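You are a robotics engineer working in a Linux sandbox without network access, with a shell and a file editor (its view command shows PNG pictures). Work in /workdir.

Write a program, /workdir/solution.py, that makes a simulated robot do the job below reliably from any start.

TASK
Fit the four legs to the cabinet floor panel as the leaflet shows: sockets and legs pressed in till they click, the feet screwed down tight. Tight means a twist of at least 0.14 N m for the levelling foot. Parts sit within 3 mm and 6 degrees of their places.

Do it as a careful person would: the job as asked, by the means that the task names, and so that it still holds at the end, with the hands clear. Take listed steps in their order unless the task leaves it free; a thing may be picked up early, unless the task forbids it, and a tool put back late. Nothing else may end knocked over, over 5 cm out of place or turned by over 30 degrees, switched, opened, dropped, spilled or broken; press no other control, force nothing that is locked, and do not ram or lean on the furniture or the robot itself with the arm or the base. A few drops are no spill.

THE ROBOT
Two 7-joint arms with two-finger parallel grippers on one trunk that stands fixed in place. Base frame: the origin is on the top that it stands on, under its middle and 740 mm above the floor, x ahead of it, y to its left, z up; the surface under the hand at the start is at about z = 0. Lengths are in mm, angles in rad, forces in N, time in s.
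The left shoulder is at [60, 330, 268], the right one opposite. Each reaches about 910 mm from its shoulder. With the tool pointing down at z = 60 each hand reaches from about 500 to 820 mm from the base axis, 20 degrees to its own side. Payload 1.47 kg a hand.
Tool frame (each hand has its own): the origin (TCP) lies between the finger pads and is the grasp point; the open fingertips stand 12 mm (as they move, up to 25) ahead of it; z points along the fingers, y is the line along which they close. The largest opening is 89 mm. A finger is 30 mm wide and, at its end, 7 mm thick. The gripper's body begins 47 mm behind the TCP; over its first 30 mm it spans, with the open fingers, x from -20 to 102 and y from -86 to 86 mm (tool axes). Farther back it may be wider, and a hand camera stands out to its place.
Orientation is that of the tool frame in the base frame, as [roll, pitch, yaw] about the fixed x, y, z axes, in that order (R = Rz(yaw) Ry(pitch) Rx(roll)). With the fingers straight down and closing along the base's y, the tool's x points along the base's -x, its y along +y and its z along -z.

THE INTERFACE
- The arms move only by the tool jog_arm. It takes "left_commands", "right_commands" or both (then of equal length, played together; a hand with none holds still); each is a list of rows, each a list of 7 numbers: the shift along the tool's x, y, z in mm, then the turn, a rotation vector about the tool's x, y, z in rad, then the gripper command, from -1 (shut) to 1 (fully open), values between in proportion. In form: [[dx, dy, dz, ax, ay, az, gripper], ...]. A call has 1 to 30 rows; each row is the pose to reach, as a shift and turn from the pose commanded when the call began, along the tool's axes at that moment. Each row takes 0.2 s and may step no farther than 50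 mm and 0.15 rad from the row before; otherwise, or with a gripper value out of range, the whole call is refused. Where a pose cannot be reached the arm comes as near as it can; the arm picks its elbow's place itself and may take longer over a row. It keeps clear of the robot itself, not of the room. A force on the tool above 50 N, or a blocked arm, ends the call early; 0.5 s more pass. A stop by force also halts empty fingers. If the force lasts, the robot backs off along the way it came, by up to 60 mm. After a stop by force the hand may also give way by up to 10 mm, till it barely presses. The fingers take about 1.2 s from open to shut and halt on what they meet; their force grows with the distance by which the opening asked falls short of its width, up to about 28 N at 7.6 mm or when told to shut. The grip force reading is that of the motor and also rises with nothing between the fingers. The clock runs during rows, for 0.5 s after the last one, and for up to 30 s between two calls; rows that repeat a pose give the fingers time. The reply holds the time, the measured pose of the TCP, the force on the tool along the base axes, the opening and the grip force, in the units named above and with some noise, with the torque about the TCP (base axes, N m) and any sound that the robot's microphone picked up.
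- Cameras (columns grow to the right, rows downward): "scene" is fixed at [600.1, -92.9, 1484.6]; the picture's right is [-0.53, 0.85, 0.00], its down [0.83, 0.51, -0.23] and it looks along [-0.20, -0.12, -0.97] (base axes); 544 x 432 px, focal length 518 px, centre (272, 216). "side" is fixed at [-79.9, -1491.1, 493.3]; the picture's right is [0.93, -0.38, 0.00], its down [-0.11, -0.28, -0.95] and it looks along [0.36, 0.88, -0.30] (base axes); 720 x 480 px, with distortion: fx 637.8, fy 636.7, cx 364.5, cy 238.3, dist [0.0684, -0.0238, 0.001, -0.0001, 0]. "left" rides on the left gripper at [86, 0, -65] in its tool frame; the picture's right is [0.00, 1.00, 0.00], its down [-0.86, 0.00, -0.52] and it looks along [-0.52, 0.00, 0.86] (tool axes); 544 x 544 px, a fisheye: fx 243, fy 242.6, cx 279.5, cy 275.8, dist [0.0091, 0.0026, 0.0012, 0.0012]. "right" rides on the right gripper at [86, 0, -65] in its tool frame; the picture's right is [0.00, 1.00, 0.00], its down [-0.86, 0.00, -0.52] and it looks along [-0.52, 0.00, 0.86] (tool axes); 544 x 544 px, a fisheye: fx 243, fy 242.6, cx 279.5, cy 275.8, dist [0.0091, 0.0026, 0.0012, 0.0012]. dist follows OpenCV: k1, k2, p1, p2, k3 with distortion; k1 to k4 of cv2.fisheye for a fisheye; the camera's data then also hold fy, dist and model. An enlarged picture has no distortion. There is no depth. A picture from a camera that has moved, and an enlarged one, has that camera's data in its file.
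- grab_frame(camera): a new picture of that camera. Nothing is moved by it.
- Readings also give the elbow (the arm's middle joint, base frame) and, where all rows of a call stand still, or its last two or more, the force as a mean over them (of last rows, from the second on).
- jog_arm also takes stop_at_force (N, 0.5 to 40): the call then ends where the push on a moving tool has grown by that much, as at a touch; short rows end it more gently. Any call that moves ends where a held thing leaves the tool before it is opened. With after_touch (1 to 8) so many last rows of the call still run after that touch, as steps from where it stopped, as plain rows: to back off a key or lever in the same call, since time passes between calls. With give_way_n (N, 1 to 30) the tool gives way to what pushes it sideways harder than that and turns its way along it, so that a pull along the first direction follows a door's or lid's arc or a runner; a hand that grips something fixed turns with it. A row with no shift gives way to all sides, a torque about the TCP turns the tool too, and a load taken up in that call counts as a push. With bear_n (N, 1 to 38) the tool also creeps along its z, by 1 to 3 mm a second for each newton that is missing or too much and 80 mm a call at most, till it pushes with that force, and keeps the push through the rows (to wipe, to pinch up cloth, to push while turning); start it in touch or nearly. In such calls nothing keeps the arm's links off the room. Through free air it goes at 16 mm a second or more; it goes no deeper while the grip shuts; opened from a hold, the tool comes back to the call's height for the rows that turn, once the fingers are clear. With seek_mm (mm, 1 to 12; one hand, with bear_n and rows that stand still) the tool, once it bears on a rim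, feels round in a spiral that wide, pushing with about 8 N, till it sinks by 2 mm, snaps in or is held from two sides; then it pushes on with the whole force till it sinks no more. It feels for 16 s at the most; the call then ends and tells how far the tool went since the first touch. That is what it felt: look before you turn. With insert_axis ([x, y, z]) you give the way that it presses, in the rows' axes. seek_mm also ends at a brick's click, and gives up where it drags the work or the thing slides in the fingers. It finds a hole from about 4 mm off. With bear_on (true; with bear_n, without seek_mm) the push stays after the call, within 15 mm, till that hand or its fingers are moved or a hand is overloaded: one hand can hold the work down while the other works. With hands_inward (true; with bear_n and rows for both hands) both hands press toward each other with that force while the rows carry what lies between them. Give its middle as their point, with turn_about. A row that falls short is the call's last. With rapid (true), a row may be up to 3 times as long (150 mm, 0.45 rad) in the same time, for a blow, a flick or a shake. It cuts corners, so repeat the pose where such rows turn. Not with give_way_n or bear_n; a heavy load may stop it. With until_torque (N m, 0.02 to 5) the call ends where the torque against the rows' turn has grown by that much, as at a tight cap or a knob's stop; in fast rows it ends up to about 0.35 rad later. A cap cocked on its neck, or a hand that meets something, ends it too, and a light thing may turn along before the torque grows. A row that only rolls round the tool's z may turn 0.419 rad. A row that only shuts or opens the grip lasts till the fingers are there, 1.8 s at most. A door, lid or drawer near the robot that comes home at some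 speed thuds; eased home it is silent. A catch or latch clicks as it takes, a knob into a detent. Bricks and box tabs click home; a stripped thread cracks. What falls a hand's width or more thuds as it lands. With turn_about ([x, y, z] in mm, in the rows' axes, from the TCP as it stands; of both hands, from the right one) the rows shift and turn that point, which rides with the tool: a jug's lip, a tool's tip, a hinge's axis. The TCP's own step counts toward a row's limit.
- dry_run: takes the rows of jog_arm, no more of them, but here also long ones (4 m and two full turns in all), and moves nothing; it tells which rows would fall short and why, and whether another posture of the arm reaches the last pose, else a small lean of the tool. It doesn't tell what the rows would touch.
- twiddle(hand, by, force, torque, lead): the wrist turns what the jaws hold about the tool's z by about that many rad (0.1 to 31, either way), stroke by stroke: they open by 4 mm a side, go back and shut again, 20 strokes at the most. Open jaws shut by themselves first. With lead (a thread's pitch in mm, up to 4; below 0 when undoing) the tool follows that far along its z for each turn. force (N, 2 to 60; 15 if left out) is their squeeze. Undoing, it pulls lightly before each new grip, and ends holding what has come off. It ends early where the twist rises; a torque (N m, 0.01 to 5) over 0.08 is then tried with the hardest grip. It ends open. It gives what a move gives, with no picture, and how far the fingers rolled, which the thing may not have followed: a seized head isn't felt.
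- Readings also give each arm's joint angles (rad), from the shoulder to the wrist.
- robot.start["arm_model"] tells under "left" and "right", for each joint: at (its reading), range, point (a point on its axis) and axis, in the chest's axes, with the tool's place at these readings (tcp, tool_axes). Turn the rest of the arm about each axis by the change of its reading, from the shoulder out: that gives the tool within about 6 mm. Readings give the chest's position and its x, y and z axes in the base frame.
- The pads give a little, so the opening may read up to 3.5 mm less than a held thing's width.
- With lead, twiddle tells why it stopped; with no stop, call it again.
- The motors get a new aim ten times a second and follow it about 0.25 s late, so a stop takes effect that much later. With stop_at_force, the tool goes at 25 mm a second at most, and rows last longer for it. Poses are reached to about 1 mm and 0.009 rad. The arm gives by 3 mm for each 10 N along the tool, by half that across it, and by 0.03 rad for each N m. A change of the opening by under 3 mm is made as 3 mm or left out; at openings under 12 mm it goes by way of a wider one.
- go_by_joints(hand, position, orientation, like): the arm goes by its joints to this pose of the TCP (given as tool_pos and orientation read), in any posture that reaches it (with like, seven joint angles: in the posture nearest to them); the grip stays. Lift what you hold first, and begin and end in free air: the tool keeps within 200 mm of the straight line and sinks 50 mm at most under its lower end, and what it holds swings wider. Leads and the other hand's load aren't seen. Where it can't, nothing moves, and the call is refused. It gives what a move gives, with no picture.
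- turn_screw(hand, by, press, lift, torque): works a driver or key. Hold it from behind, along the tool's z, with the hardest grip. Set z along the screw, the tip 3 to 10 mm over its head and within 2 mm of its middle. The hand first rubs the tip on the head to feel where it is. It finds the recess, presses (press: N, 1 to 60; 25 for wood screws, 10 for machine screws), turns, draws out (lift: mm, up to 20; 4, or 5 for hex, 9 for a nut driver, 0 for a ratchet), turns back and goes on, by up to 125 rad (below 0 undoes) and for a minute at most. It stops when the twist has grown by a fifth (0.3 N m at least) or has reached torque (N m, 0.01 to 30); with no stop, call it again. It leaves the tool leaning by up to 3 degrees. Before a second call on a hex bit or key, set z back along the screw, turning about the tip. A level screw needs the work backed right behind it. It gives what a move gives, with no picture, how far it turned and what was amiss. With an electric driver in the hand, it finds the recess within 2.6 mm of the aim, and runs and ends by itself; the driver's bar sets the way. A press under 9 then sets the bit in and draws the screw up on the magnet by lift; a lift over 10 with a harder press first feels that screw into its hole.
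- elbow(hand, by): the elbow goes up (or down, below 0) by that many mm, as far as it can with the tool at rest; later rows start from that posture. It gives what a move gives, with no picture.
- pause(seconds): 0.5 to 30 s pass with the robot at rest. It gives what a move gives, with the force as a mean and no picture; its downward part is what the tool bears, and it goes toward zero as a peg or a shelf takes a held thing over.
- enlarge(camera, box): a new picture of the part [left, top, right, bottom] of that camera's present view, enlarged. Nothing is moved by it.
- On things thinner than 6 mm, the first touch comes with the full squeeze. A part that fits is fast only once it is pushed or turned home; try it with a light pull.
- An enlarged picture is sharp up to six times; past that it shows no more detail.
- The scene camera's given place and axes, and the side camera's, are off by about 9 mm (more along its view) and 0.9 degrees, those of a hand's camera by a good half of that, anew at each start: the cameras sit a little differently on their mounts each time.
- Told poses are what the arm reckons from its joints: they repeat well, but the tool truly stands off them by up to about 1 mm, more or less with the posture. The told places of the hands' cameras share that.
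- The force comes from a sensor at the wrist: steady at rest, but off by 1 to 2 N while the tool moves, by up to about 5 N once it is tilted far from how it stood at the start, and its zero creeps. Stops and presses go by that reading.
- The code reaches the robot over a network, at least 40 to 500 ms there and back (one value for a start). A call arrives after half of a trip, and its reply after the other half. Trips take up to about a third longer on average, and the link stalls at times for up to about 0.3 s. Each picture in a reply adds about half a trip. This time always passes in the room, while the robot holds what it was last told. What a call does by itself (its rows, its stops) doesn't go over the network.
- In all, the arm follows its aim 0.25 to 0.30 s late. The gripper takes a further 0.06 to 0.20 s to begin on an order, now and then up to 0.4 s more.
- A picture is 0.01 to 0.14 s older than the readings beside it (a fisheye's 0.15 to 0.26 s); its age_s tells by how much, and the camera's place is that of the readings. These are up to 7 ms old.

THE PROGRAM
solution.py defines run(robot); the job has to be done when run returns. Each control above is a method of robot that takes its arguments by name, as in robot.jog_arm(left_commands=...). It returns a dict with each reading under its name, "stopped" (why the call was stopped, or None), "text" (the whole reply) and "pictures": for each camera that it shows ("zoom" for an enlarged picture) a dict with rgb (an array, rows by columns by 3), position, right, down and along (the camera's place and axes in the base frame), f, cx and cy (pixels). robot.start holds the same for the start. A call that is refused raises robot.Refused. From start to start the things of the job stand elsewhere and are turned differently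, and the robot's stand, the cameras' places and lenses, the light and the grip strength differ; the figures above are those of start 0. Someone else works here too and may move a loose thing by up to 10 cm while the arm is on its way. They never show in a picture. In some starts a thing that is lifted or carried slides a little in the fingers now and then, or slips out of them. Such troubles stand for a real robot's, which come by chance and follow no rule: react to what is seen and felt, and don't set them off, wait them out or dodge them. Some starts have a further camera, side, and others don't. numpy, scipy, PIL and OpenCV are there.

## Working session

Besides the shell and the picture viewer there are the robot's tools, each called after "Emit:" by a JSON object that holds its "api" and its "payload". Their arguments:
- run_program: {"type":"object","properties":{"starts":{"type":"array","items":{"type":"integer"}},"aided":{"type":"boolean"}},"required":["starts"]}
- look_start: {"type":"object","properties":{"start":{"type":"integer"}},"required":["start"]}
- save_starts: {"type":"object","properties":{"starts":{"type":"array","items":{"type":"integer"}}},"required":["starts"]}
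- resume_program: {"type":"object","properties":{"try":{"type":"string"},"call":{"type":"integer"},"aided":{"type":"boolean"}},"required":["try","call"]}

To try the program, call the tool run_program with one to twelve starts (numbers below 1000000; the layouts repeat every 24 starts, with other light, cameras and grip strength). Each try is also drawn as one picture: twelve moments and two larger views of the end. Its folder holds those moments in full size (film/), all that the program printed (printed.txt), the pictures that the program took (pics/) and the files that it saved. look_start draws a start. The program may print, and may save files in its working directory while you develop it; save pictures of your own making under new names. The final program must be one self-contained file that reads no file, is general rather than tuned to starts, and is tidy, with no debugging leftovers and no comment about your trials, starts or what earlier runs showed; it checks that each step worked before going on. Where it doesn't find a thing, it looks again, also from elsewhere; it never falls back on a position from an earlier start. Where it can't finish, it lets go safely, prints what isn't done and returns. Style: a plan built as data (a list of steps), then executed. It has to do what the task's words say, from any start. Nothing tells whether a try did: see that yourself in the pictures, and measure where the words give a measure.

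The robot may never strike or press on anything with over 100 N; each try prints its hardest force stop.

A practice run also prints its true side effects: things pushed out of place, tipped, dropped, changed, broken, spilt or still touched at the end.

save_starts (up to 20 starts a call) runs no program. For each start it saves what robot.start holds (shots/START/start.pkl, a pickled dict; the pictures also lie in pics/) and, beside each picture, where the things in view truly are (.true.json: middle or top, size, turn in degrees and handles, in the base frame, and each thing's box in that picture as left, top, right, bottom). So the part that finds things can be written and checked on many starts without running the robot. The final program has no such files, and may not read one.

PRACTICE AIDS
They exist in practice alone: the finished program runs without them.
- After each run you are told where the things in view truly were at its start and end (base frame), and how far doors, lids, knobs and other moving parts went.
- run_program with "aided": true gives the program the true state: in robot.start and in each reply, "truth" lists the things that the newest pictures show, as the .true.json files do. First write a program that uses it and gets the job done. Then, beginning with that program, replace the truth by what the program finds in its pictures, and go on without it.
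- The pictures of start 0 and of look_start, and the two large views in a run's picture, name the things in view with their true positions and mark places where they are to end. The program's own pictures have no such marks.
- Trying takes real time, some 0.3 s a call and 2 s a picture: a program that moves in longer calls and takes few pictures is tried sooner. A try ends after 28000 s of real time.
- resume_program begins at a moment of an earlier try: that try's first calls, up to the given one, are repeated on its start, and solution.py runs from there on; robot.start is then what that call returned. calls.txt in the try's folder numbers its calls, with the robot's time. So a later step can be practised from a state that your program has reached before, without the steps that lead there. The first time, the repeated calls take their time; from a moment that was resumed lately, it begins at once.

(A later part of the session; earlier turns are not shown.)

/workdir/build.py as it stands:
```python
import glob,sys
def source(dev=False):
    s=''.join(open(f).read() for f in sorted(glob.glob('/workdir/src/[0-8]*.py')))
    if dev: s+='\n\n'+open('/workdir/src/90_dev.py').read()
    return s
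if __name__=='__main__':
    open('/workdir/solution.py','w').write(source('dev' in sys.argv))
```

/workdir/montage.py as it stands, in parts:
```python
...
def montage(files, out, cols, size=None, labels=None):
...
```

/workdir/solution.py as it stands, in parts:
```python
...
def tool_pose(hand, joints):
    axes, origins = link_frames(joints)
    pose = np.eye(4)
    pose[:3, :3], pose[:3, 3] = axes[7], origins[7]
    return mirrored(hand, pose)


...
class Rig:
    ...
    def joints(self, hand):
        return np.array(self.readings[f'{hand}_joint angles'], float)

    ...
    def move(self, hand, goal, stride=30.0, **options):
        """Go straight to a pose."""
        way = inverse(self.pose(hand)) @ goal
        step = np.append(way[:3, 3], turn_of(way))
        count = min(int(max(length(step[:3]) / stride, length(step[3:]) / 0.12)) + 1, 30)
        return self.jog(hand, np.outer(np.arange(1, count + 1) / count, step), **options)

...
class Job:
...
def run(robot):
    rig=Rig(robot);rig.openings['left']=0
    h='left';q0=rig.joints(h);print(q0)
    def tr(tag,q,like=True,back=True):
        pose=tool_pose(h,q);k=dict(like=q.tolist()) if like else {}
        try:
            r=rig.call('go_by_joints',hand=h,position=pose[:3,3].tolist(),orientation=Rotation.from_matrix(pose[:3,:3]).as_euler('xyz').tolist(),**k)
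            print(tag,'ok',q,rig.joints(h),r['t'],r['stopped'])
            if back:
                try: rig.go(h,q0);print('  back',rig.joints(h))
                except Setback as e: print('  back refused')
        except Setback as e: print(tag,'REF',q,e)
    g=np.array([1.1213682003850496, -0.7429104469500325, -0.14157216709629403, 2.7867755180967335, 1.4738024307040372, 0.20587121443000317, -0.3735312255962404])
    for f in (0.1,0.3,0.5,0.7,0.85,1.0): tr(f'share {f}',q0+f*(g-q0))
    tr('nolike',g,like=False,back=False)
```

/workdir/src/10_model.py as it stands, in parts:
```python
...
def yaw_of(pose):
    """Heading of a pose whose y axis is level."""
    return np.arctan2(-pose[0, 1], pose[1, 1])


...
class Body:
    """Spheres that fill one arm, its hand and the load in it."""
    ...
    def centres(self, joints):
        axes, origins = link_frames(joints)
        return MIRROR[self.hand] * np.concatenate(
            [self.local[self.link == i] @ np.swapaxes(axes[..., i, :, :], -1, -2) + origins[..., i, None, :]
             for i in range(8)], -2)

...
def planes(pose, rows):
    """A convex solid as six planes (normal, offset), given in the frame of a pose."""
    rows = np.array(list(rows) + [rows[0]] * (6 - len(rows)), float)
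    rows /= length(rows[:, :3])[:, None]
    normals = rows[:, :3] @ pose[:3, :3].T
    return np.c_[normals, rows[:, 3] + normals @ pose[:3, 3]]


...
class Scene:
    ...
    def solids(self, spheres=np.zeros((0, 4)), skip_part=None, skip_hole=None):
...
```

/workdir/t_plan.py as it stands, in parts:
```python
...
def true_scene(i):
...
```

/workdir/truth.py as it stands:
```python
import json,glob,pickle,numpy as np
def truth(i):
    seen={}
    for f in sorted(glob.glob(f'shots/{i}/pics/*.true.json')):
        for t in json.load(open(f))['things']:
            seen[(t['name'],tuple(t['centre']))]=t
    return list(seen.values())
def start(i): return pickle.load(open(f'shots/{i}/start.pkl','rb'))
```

Emit:
{"api": "resume_program", "payload": {"try": "runs/014_start18", "call": 252}}

```text
start 18: the program ran to its end; ended at 508 s after 10 calls; force stops 0; side effects: lg foot0 is still touched; picture: runs/015_start18/film.png
truly, at the start (base frame, mm): cabinet floor panel middle [340.0, 50.0, 9.0], turned -90.0 degrees; corner socket middle [302.0, 351.0, 22.0], turned 99.0 degrees; threaded leg middle [516.0, 453.0, 16.0], turned -27.0 degrees; levelling foot middle [92.0, 200.0, 20.0], turned -161.0 degrees; corner socket middle [350.0, -424.0, 22.0], turned -75.0 degrees; threaded leg middle [138.0, -171.0, 16.0], turned -119.0 degrees; levelling foot middle [301.0, -248.0, 20.0], turned -150.0 degrees; corner socket middle [305.0, 536.0, 22.0], turned 45.0 degrees; threaded leg middle [566.0, 366.0, 16.0], turned -18.0 degrees; levelling foot middle [401.0, 411.0, 20.0], turned 71.0 degrees; corner socket middle [571.0, -277.0, 22.0], turned 175.0 degrees; threaded leg middle [518.0, -155.0, 16.0], turned 73.0 degrees; levelling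 foot middle [525.0, -388.0, 20.0], turned 160.0 degrees; leaflet middle [688.0, 21.0, 133.0], turned -82.0 degrees
truly, at the end (base frame, mm): cabinet floor panel middle [339.0, 50.0, 9.0], turned -90.0 degrees; corner socket middle [254.0, 225.0, 28.0], turned -155.0 degrees; threaded leg middle [254.0, 225.0, 76.0], turned -30.0 degrees; levelling foot middle [304.0, -22.0, 304.0], turned 175.0 degrees; corner socket middle [254.0, -125.0, 28.0], turned 45.0 degrees; threaded leg middle [424.0, 225.0, 76.0], turned -33.0 degrees; levelling foot middle [301.0, -248.0, 20.0], turned -150.0 degrees; corner socket middle [424.0, 225.0, 28.0], turned -15.0 degrees; threaded leg middle [424.0, -125.0, 76.0], turned 62.0 degrees; levelling foot middle [401.0, 411.0, 20.0], turned 71.0 degrees; corner socket middle [424.0, -125.0, 28.0], turned -152.0 degrees; threaded leg middle [254.0, -125.0, 76.0], turned -15.0 degrees; levelling foot middle [525.0, -388.0, 20.0], turned 160.0 degrees; leaflet middle [688.0, 21.0, 133.0], turned -82.0 degrees
[ 1.44 -0.65 -0.22  2.8   2.2  -0.36 -0.53]
share 0.1 ok [ 1.41 -0.66 -0.21  2.8   2.12 -0.3  -0.52] [ 1.41 -0.66 -0.21  2.79  2.14 -0.29 -0.54] 498.6 None
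  back [ 1.45 -0.65 -0.22  2.79  2.19 -0.36 -0.53]
share 0.3 ok [ 1.35 -0.68 -0.19  2.79  1.98 -0.19 -0.48] [ 1.35 -0.67 -0.21  2.77  2.04 -0.19 -0.56] 501.0 None
  back [ 1.47 -0.66 -0.24  2.8   2.17 -0.37 -0.51]
share 0.5 ok [ 1.28 -0.7  -0.18  2.79  1.84 -0.08 -0.45] [ 1.24 -0.7  -0.14  2.8   1.82 -0.04 -0.43] 504.1 None
  back [ 1.46 -0.66 -0.22  2.8   2.17 -0.36 -0.51]
share 0.7 REF [ 1.22 -0.72 -0.16  2.79  1.69  0.04 -0.42] go_by_joints was refused: it found no way there; nothing moved
share 0.85 REF [ 1.17 -0.73 -0.15  2.79  1.58  0.12 -0.4 ] go_by_joints was refused: it found no way there; nothing moved
share 1.0 REF [ 1.12 -0.74 -0.14  2.79  1.47  0.21 -0.37] go_by_joints was refused: it found no way there; nothing moved
nolike ok [ 1.12 -0.74 -0.14  2.79  1.47  0.21 -0.37] [ 1.85 -0.91 -0.64  2.64  1.85 -0.34 -0.96] 508.3 None
```

```bash
cd /workdir; python3 - <<'EOF'
s=open('solution.py').read()
s=s[:s.index("    for f in (0.1,0.3")]
s+='''
    E=np.eye(7)
    for j,v in ((5,0.05),(5,0.3),(5,0.8),(4,1.7),(4,1.4),(0,1.1),(6,0.6)):
        q=q0.copy();q[j]=v;tr(f'j{j+1}={v}',q)
    for f in (0.5,0.6,0.7,0.85,1.0,1.3): tr(f'share {f}',q0+f*(g-q0),back=False)
    for f in (0.6,0.7,0.85,1.0,1.3,1.6):
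        r=rig.move(h,tool_pose(h,q0+f*(g-q0)));print('jog',f,q0+f*(g-q0),rig.joints(h),r['stopped'])
    tr('home',np.array([0.3179,-0.3938,-0.1238,2.6304,1.0951,0.2281,-0.4211]),back=False)
    tr('home2',np.array([0.3179,-0.3938,-0.1238,2.4,0.3,1.0,-0.4211]),back=False)
'''
open('solution.py','w').write(s)
EOF
```

```text
(no output)
```

Emit:
{"api": "resume_program", "payload": {"try": "runs/014_start18", "call": 252}}

```text
start 18: the program ran to its end; ended at 544 s after 28 calls; force stops 0; side effects: lg foot0 is still touched; picture: runs/016_start18/film.png
truly, at the start (base frame, mm): cabinet floor panel middle [340.0, 50.0, 9.0], turned -90.0 degrees; corner socket middle [302.0, 351.0, 22.0], turned 99.0 degrees; threaded leg middle [516.0, 453.0, 16.0], turned -27.0 degrees; levelling foot middle [92.0, 200.0, 20.0], turned -161.0 degrees; corner socket middle [350.0, -424.0, 22.0], turned -75.0 degrees; threaded leg middle [138.0, -171.0, 16.0], turned -119.0 degrees; levelling foot middle [301.0, -248.0, 20.0], turned -150.0 degrees; corner socket middle [305.0, 536.0, 22.0], turned 45.0 degrees; threaded leg middle [566.0, 366.0, 16.0], turned -18.0 degrees; levelling foot middle [401.0, 411.0, 20.0], turned 71.0 degrees; corner socket middle [571.0, -277.0, 22.0], turned 175.0 degrees; threaded leg middle [518.0, -155.0, 16.0], turned 73.0 degrees; levelling foot middle [525.0, -388.0, 20.0], turned 160.0 degrees; leaflet middle [688.0, 21.0, 133.0], turned -82.0 degrees
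truly, at the end (base frame, mm): cabinet floor panel middle [339.0, 50.0, 9.0], turned -90.0 degrees; corner socket middle [254.0, 225.0, 28.0], turned -155.0 degrees; threaded leg middle [254.0, 225.0, 76.0], turned -30.0 degrees; levelling foot middle [434.0, 196.0, 240.0], turned 128.0 degrees; corner socket middle [254.0, -125.0, 28.0], turned 45.0 degrees; threaded leg middle [424.0, 225.0, 76.0], turned -33.0 degrees; levelling foot middle [301.0, -248.0, 20.0], turned -150.0 degrees; corner socket middle [424.0, 225.0, 28.0], turned -15.0 degrees; threaded leg middle [424.0, -125.0, 76.0], turned 62.0 degrees; levelling foot middle [401.0, 411.0, 20.0], turned 71.0 degrees; corner socket middle [424.0, -125.0, 28.0], turned -152.0 degrees; threaded leg middle [254.0, -125.0, 76.0], turned -15.0 degrees; levelling foot middle [525.0, -388.0, 20.0], turned 160.0 degrees; leaflet middle [688.0, 21.0, 133.0], turned -82.0 degrees
 [ 1.46 -0.66 -0.22  2.8   2.17 -0.36 -0.51]
j6=0.3 ok [ 1.44 -0.65 -0.22  2.8   2.2   0.3  -0.53] [ 1.49 -0.66 -0.26  2.79  2.22  0.28 -0.57] 502.3 None
  back [ 1.46 -0.66 -0.23  2.8   2.17 -0.36 -0.51]
j6=0.8 ok [ 1.44 -0.65 -0.22  2.8   2.2   0.8  -0.53] [ 1.4  -0.65 -0.18  2.8   2.2   0.83 -0.52] 506.6 None
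  back [ 1.45 -0.66 -0.22  2.8   2.18 -0.36 -0.52]
j5=1.7 ok [ 1.44 -0.65 -0.22  2.8   1.7  -0.36 -0.53] [ 1.41 -0.65 -0.19  2.79  1.72 -0.34 -0.55] 510.6 None
  back [ 1.46 -0.66 -0.23  2.8   2.17 -0.36 -0.5 ]
j5=1.4 ok [ 1.44 -0.65 -0.22  2.8   1.4  -0.36 -0.53] [ 1.38 -0.65 -0.17  2.81  1.37 -0.32 -0.49] 514.3 None
  back [ 1.45 -0.66 -0.23  2.8   2.19 -0.36 -0.53]
j1=1.1 ok [ 1.1  -0.65 -0.22  2.8   2.2  -0.36 -0.53] [ 1.12 -0.66 -0.23  2.8   2.17 -0.36 -0.5 ] 517.8 None
  back [ 1.45 -0.65 -0.21  2.8   2.18 -0.36 -0.5 ]
j7=0.6 ok [ 1.44 -0.65 -0.22  2.8   2.2  -0.36  0.6 ] [ 1.44 -0.66 -0.22  2.79  2.22 -0.35  0.56] 521.6 None
  back [ 1.45 -0.65 -0.21  2.8   2.18 -0.35 -0.51]
share 0.5 ok [ 1.28 -0.7  -0.18  2.79  1.84 -0.08 -0.45] [ 1.24 -0.7  -0.14  2.81  1.77 -0.05 -0.37] 525.8 None
share 0.6 ok [ 1.25 -0.71 -0.17  2.79  1.76 -0.02 -0.44] [ 1.19 -0.7  -0.12  2.8   1.74  0.02 -0.39] 527.0 None
share 0.7 ok [ 1.22 -0.72 -0.16  2.79  1.69  0.04 -0.42] [ 1.15 -0.71 -0.12  2.79  1.7   0.08 -0.41] 528.2 None
share 0.85 ok [ 1.17 -0.73 -0.15  2.79  1.58  0.12 -0.4 ] [ 1.12 -0.72 -0.12  2.79  1.59  0.15 -0.39] 529.4 None
share 1.0 ok [ 1.12 -0.74 -0.14  2.79  1.47  0.21 -0.37] [ 1.09 -0.74 -0.12  2.79  1.5   0.23 -0.39] 530.6 None
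share 1.3 ok [ 1.02 -0.77 -0.12  2.78  1.26  0.37 -0.33] [ 1.04 -0.77 -0.13  2.79  1.25  0.37 -0.33] 532.0 None
jog 0.6 [ 1.25 -0.71 -0.17  2.79  1.76 -0.02 -0.44] [ 1.08 -0.7  -0.03  2.81  1.7   0.08 -0.33] None
jog 0.7 [ 1.22 -0.72 -0.16  2.79  1.69  0.04 -0.42] [ 1.07 -0.71 -0.05  2.8   1.69  0.12 -0.38] None
jog 0.85 [ 1.17 -0.73 -0.15  2.79  1.58  0.12 -0.4 ] [ 1.07 -0.72 -0.07  2.79  1.61  0.18 -0.4 ] None
jog 1.0 [ 1.12 -0.74 -0.14  2.79  1.47  0.21 -0.37] [ 1.09 -0.74 -0.12  2.79  1.51  0.23 -0.4 ] None
jog 1.3 [ 1.02 -0.77 -0.12  2.78  1.26  0.37 -0.33] [ 1.02 -0.77 -0.12  2.78  1.24  0.38 -0.32] None
jog 1.6 [ 0.93 -0.8  -0.1   2.78  1.04  0.54 -0.28] [ 0.95 -0.8  -0.11  2.79  1.03  0.53 -0.27] None
home ok [ 0.32 -0.39 -0.12  2.63  1.1   0.23 -0.42] [ 0.32 -0.39 -0.13  2.63  1.1   0.23 -0.43] 541.9 None
home2 ok [ 0.32 -0.39 -0.12  2.4   0.3   1.   -0.42] [ 0.32 -0.39 -0.12  2.4   0.3   1.   -0.42] 543.9 None
```

```bash
cd /workdir; ls runs/014_start18/pics | head -8; ls runs/014_start18/pics | wc -l; cat montage.py; cat > mm.py <<'EOF'
import sys,glob
from montage import montage
from PIL import Image
import numpy as np
run=glob.glob(f'runs/{sys.argv[1]}*')[0]
ims=[np.array(Image.open(glob.glob(f'{run}/pics/{int(n):03d}_*.png')[0]).convert('RGB')) for n in sys.argv[2:]]
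montage(ims,'m1.png',min(3,len(ims)))
EOF
python3 mm.py 014 24 31 32 35 38 41
```

```text
000_left.json
000_left.png
000_right.json
000_right.png
000_scene.json
000_scene.png
000_side.json
000_side.png
94
import sys, numpy as np
from PIL import Image, ImageDraw
def montage(files, out, cols, size=None, labels=None):
    ims=[Image.open(f).convert('RGB') if isinstance(f,str) else Image.fromarray(f) for f in files]
    if size: ims=[i.resize(size, Image.LANCZOS) for i in ims]
    w=max(i.width for i in ims); h=max(i.height for i in ims)
    rows=(len(ims)+cols-1)//cols
    M=Image.new('RGB',(w*cols,h*rows))
    d=ImageDraw.Draw(M)
    for k,i in enumerate(ims):
        M.paste(i,((k%cols)*w,(k//cols)*h))
        if labels: d.text(((k%cols)*w+3,(k//cols)*h+3),str(labels[k]),fill=(255,0,0))
    M.save(out)Traceback (most recent call last):
  File "/workdir/mm.py", line 6, in <module>
    ims=[np.array(Image.open(glob.glob(f'{run}/pics/{int(n):03d}_*.png')[0]).convert('RGB')) for n in sys.argv[2:]]
                             ~~~~~~~~~~~~~~~~~~~~~~~~~~~~~~~~~~~~~~~~~~~^^^
IndexError: list index out of range
```

View /workdir/m1.png

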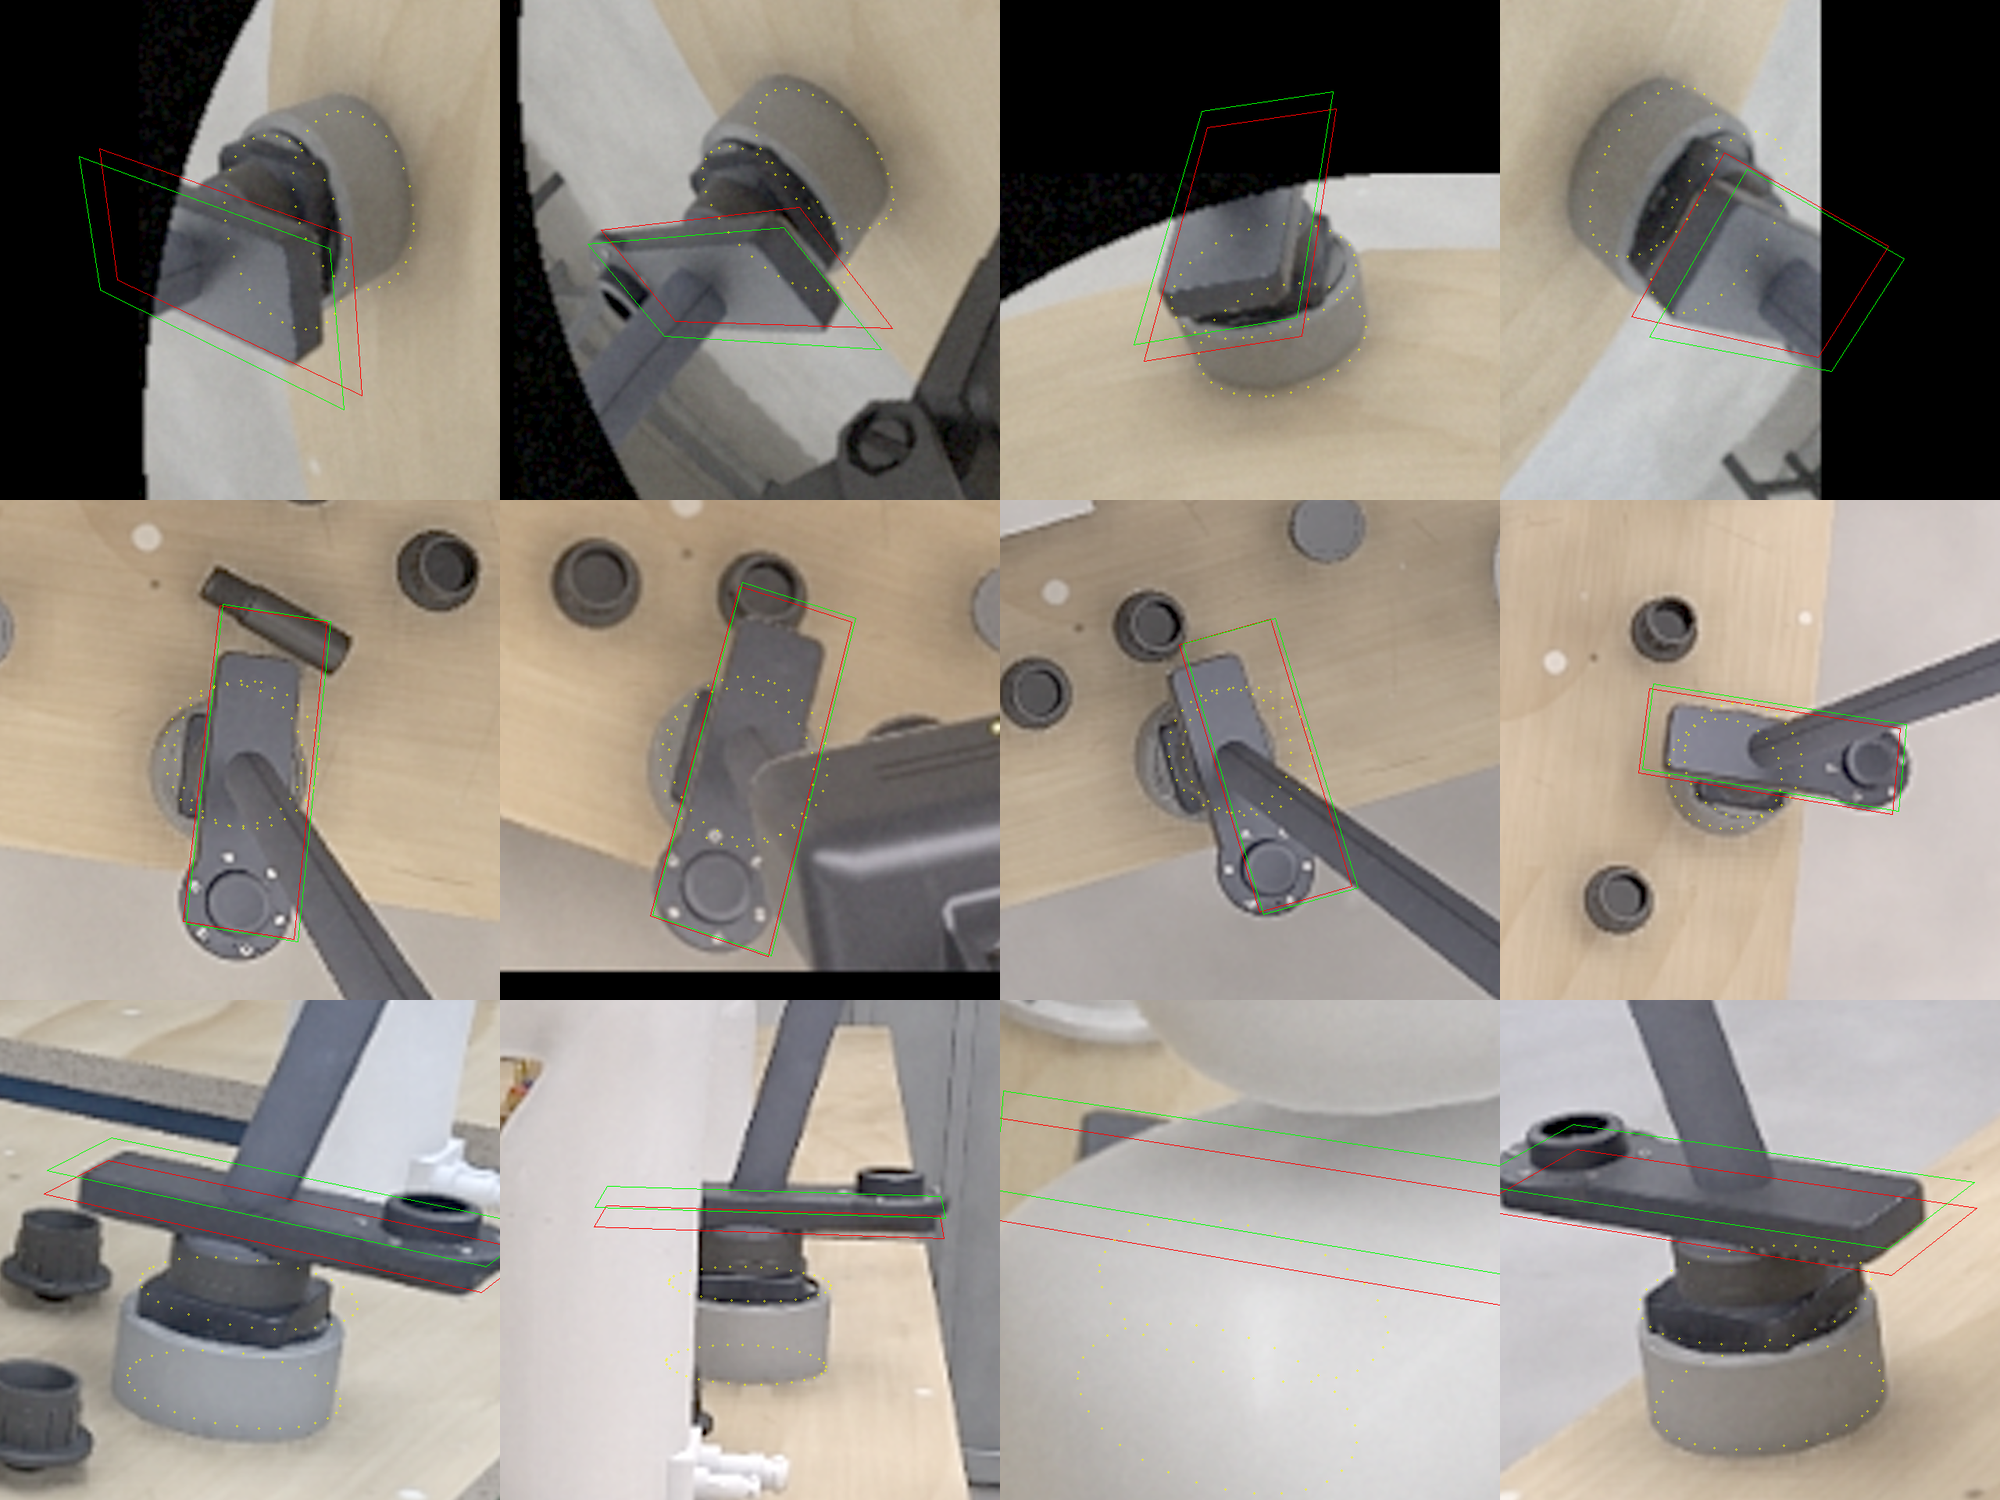

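```bash
cd /workdir; ls runs/014_start18/pics | tail -8; python3 mm.py 014 101 150 160 183 205 229
```

```text
260_right.json
260_right.png
269_right.json
269_right.png
280_right.json
280_right.png
288_left.json
288_left.pngTraceback (most recent call last):
  File "/workdir/mm.py", line 6, in <module>
    ims=[np.array(Image.open(glob.glob(f'{run}/pics/{int(n):03d}_*.png')[0]).convert('RGB')) for n in sys.argv[2:]]
                             ~~~~~~~~~~~~~~~~~~~~~~~~~~~~~~~~~~~~~~~~~~~^^^
IndexError: list index out of range
```

View /workdir/m1.png

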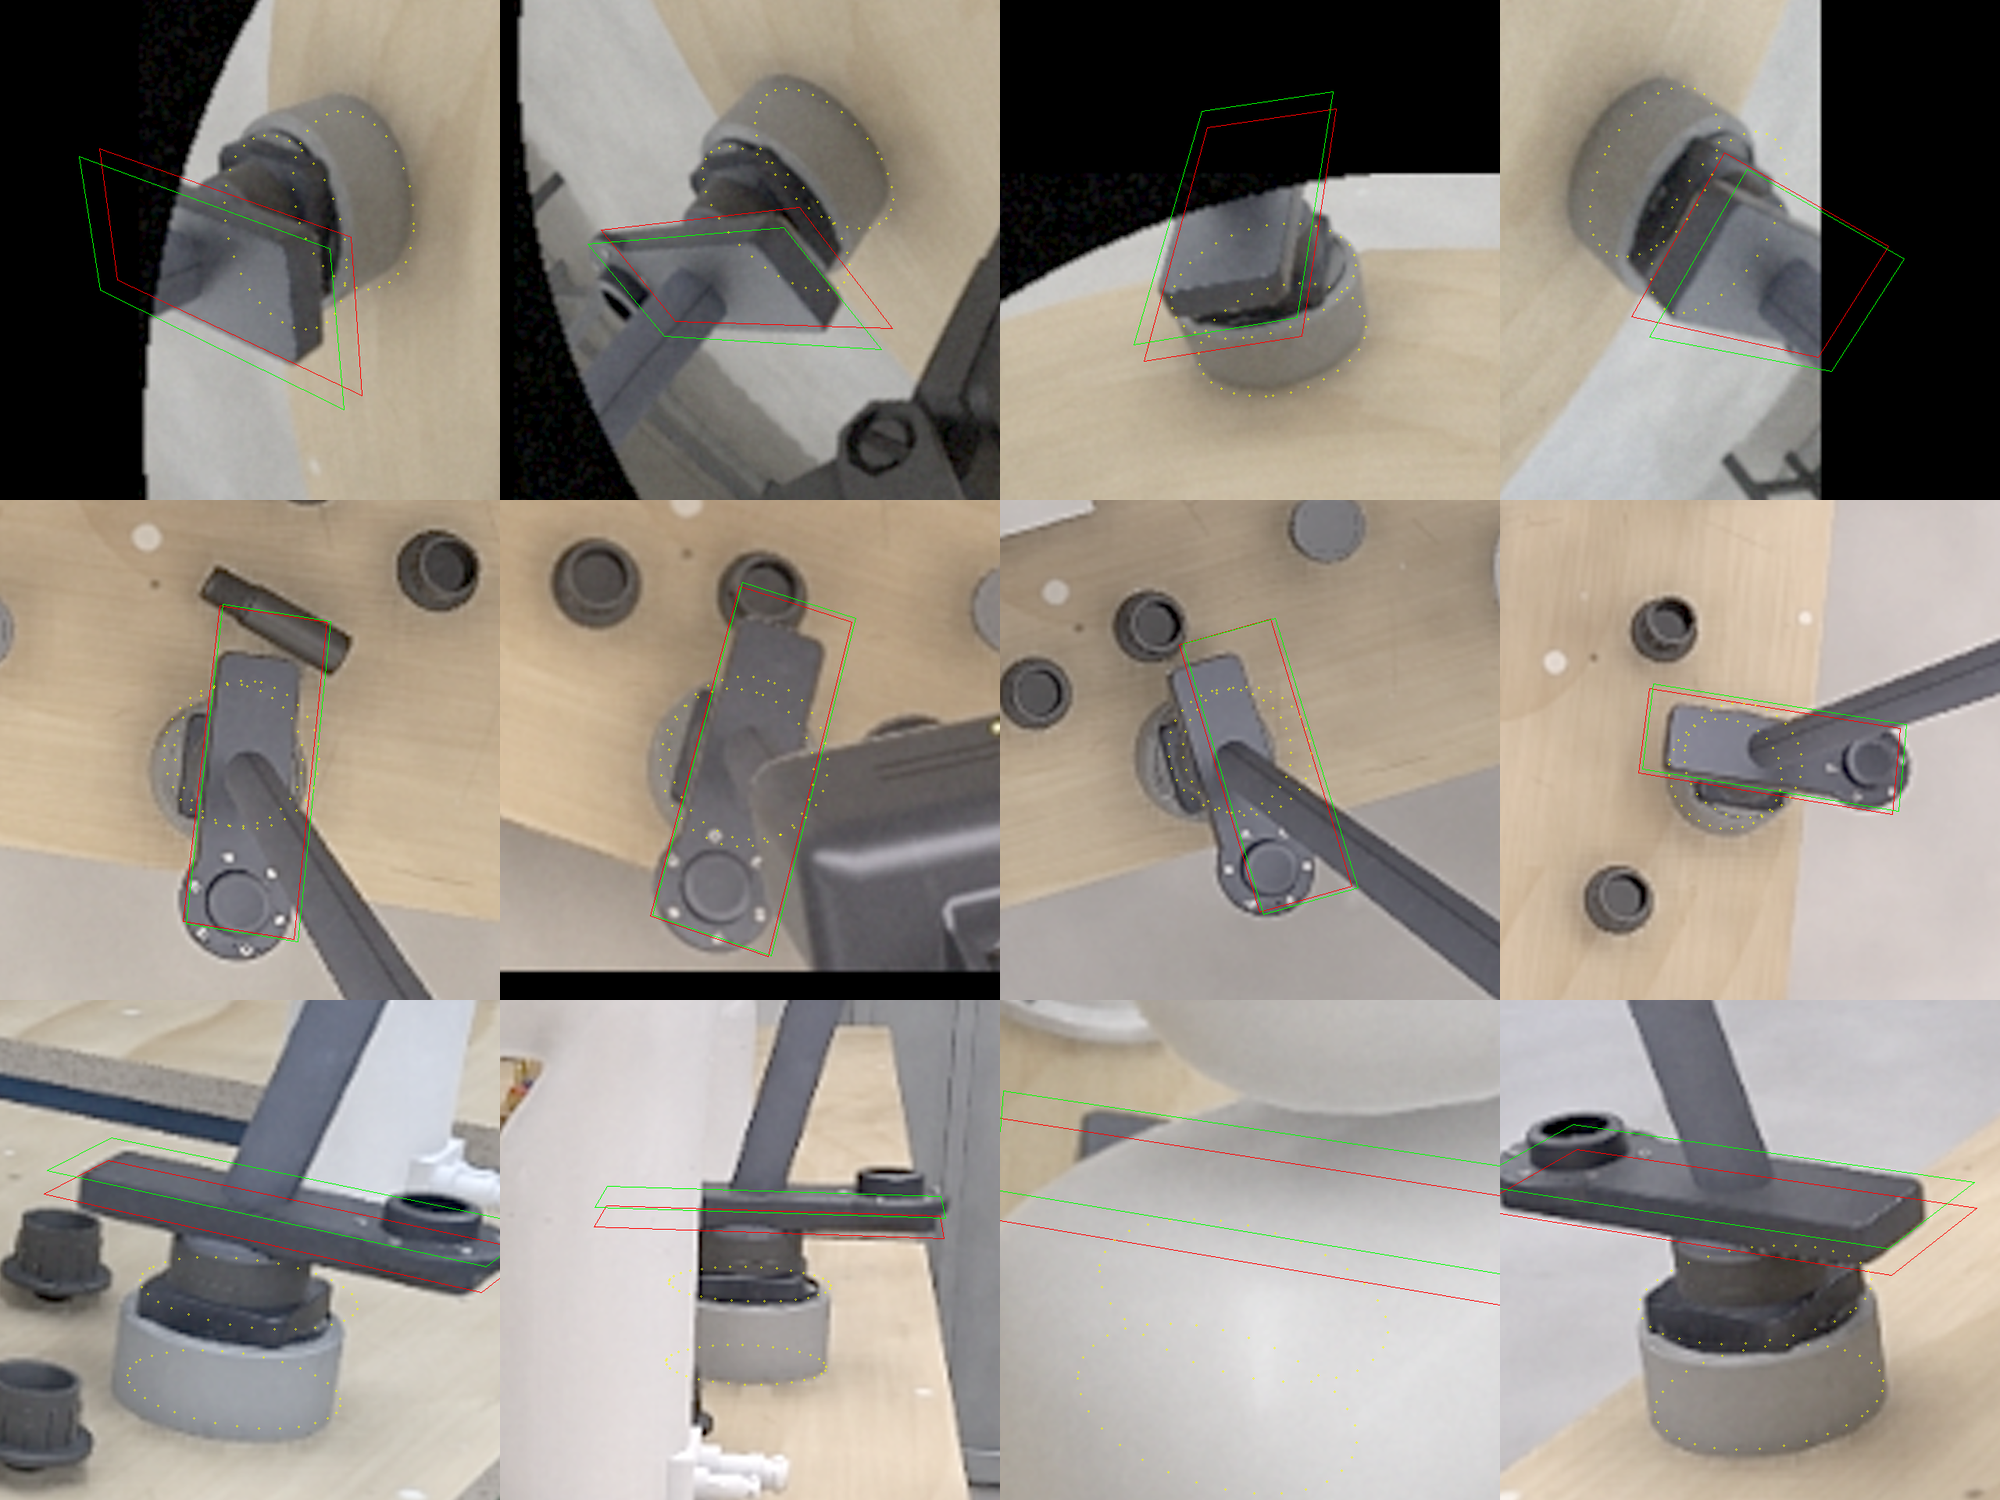

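```bash
cd /workdir; cat > mm.py <<'EOF'
import sys,glob,os
from montage import montage
from PIL import Image
import numpy as np
def pics(run): return sorted((f for f in glob.glob(f'{run}/pics/*.png') if not os.path.basename(f).startswith('000')),key=lambda f:int(os.path.basename(f).split('_')[0]))
if __name__=='__main__':
    os.path.exists('m1.png') and os.remove('m1.png')
    P=pics(glob.glob(f'runs/{sys.argv[1]}*')[0])
    montage([P[int(n)-1] for n in sys.argv[2:]],'m1.png',min(3,len(sys.argv)-2),labels=sys.argv[2:])
EOF
python3 mm.py 014 24 31 32 35 38 41 && echo ok
```

```text
ok
```

View /workdir/m1.png

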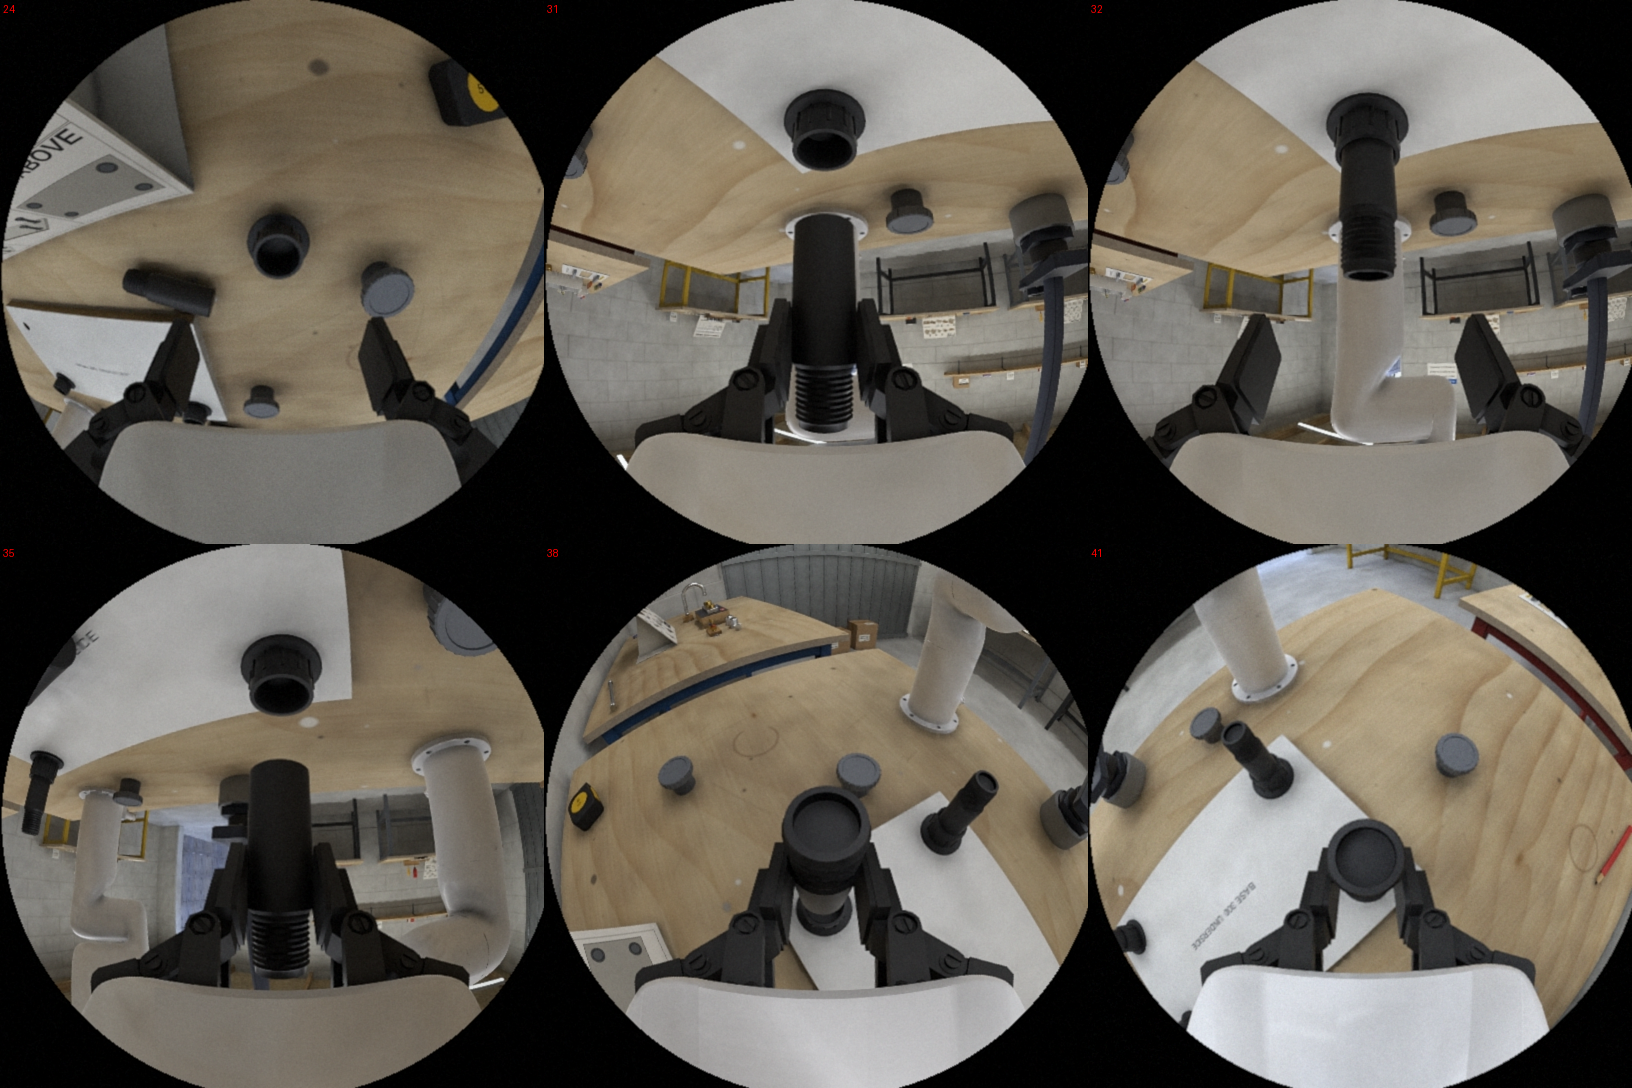

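```bash
cd /workdir; rm -f m1.png; ls shots/22/pics; python3 -c "
from montage import montage
import glob
montage(sorted(glob.glob('shots/22/pics/*.png')),'m1.png',2)"; cat > t_tmp.py <<'EOF'
from build import source
exec(source())
np.set_printoptions(suppress=True,linewidth=200,precision=2)
from t_plan import true_scene,FakeRig
from truth import *
sc=true_scene(22);print(sc.bench[:2,3],np.degrees(yaw_of(sc.bench)),sc.leaflet[:2,3],np.degrees(yaw_of(sc.leaflet)))
so=sc.solids();b=Body('right')
for sw in np.arange(1.2,-2.3,-0.3):
    q=np.array((sw,-0.8,0,2.45,0,1.49,0));c=b.centres(q[None])[0]
    sides=(so.planes[:,:3]@c.T-so.planes[:,3:]).reshape(-1,6,len(c)).max(1)-b.radius
    print(round(sw,1),sides[:,b.link>0].min(1).round())
q=np.array(start(22)['right_joint angles']);c=b.centres(q[None])[0]
print(q,((so.planes[:,:3]@c.T-so.planes[:,3:]).reshape(-1,6,len(c)).max(1)-b.radius)[:,b.link>0].min(1).round())
EOF
OMP_NUM_THREADS=1 python3 t_tmp.py
```

```text
000_left.json
000_left.png
000_left.true.json
000_right.json
000_right.png
000_right.true.json
000_scene.json
000_scene.png
000_scene.true.json
000_side.json
000_side.png
000_side.true.json
[420. -20.] 179.0 [ 414. -334.] 177.0
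1.2 [ 216. -122.  -89.  385. 1084.  109.  259.]
0.9 [ 216. -116.  -91.  376. 1025.  132.  247.]
0.6 [216. -93. -86. 356. 954. 108. 229.]
0.3 [216. -56. -75. 332. 908.  43. 207.]
-0.0 [216.  -8. -58. 324. 891.  26. 198.]
-0.3 [216. -47. -55. 315. 905.  26. 198.]
-0.6 [ 216. -105.  -93.  318.  948.   26.  198.]
-0.9 [ 216. -177. -125.  337. 1016.   16.  198.]
-1.2 [ 216. -229. -148.  371. 1077.    2.  198.]
-1.5 [ 216. -253. -158.  416. 1118.   -5.  198.]
-1.8 [ 216. -247. -155.  406. 1102.   -9.  205.]
-2.1 [ 216. -211. -140.  344. 1088.   -8.  225.]
[ 0.62  0.64 -0.88  1.42  0.49  1.31  2.85] [204.  30.  21. 443. 586.  -1. 186.]
```

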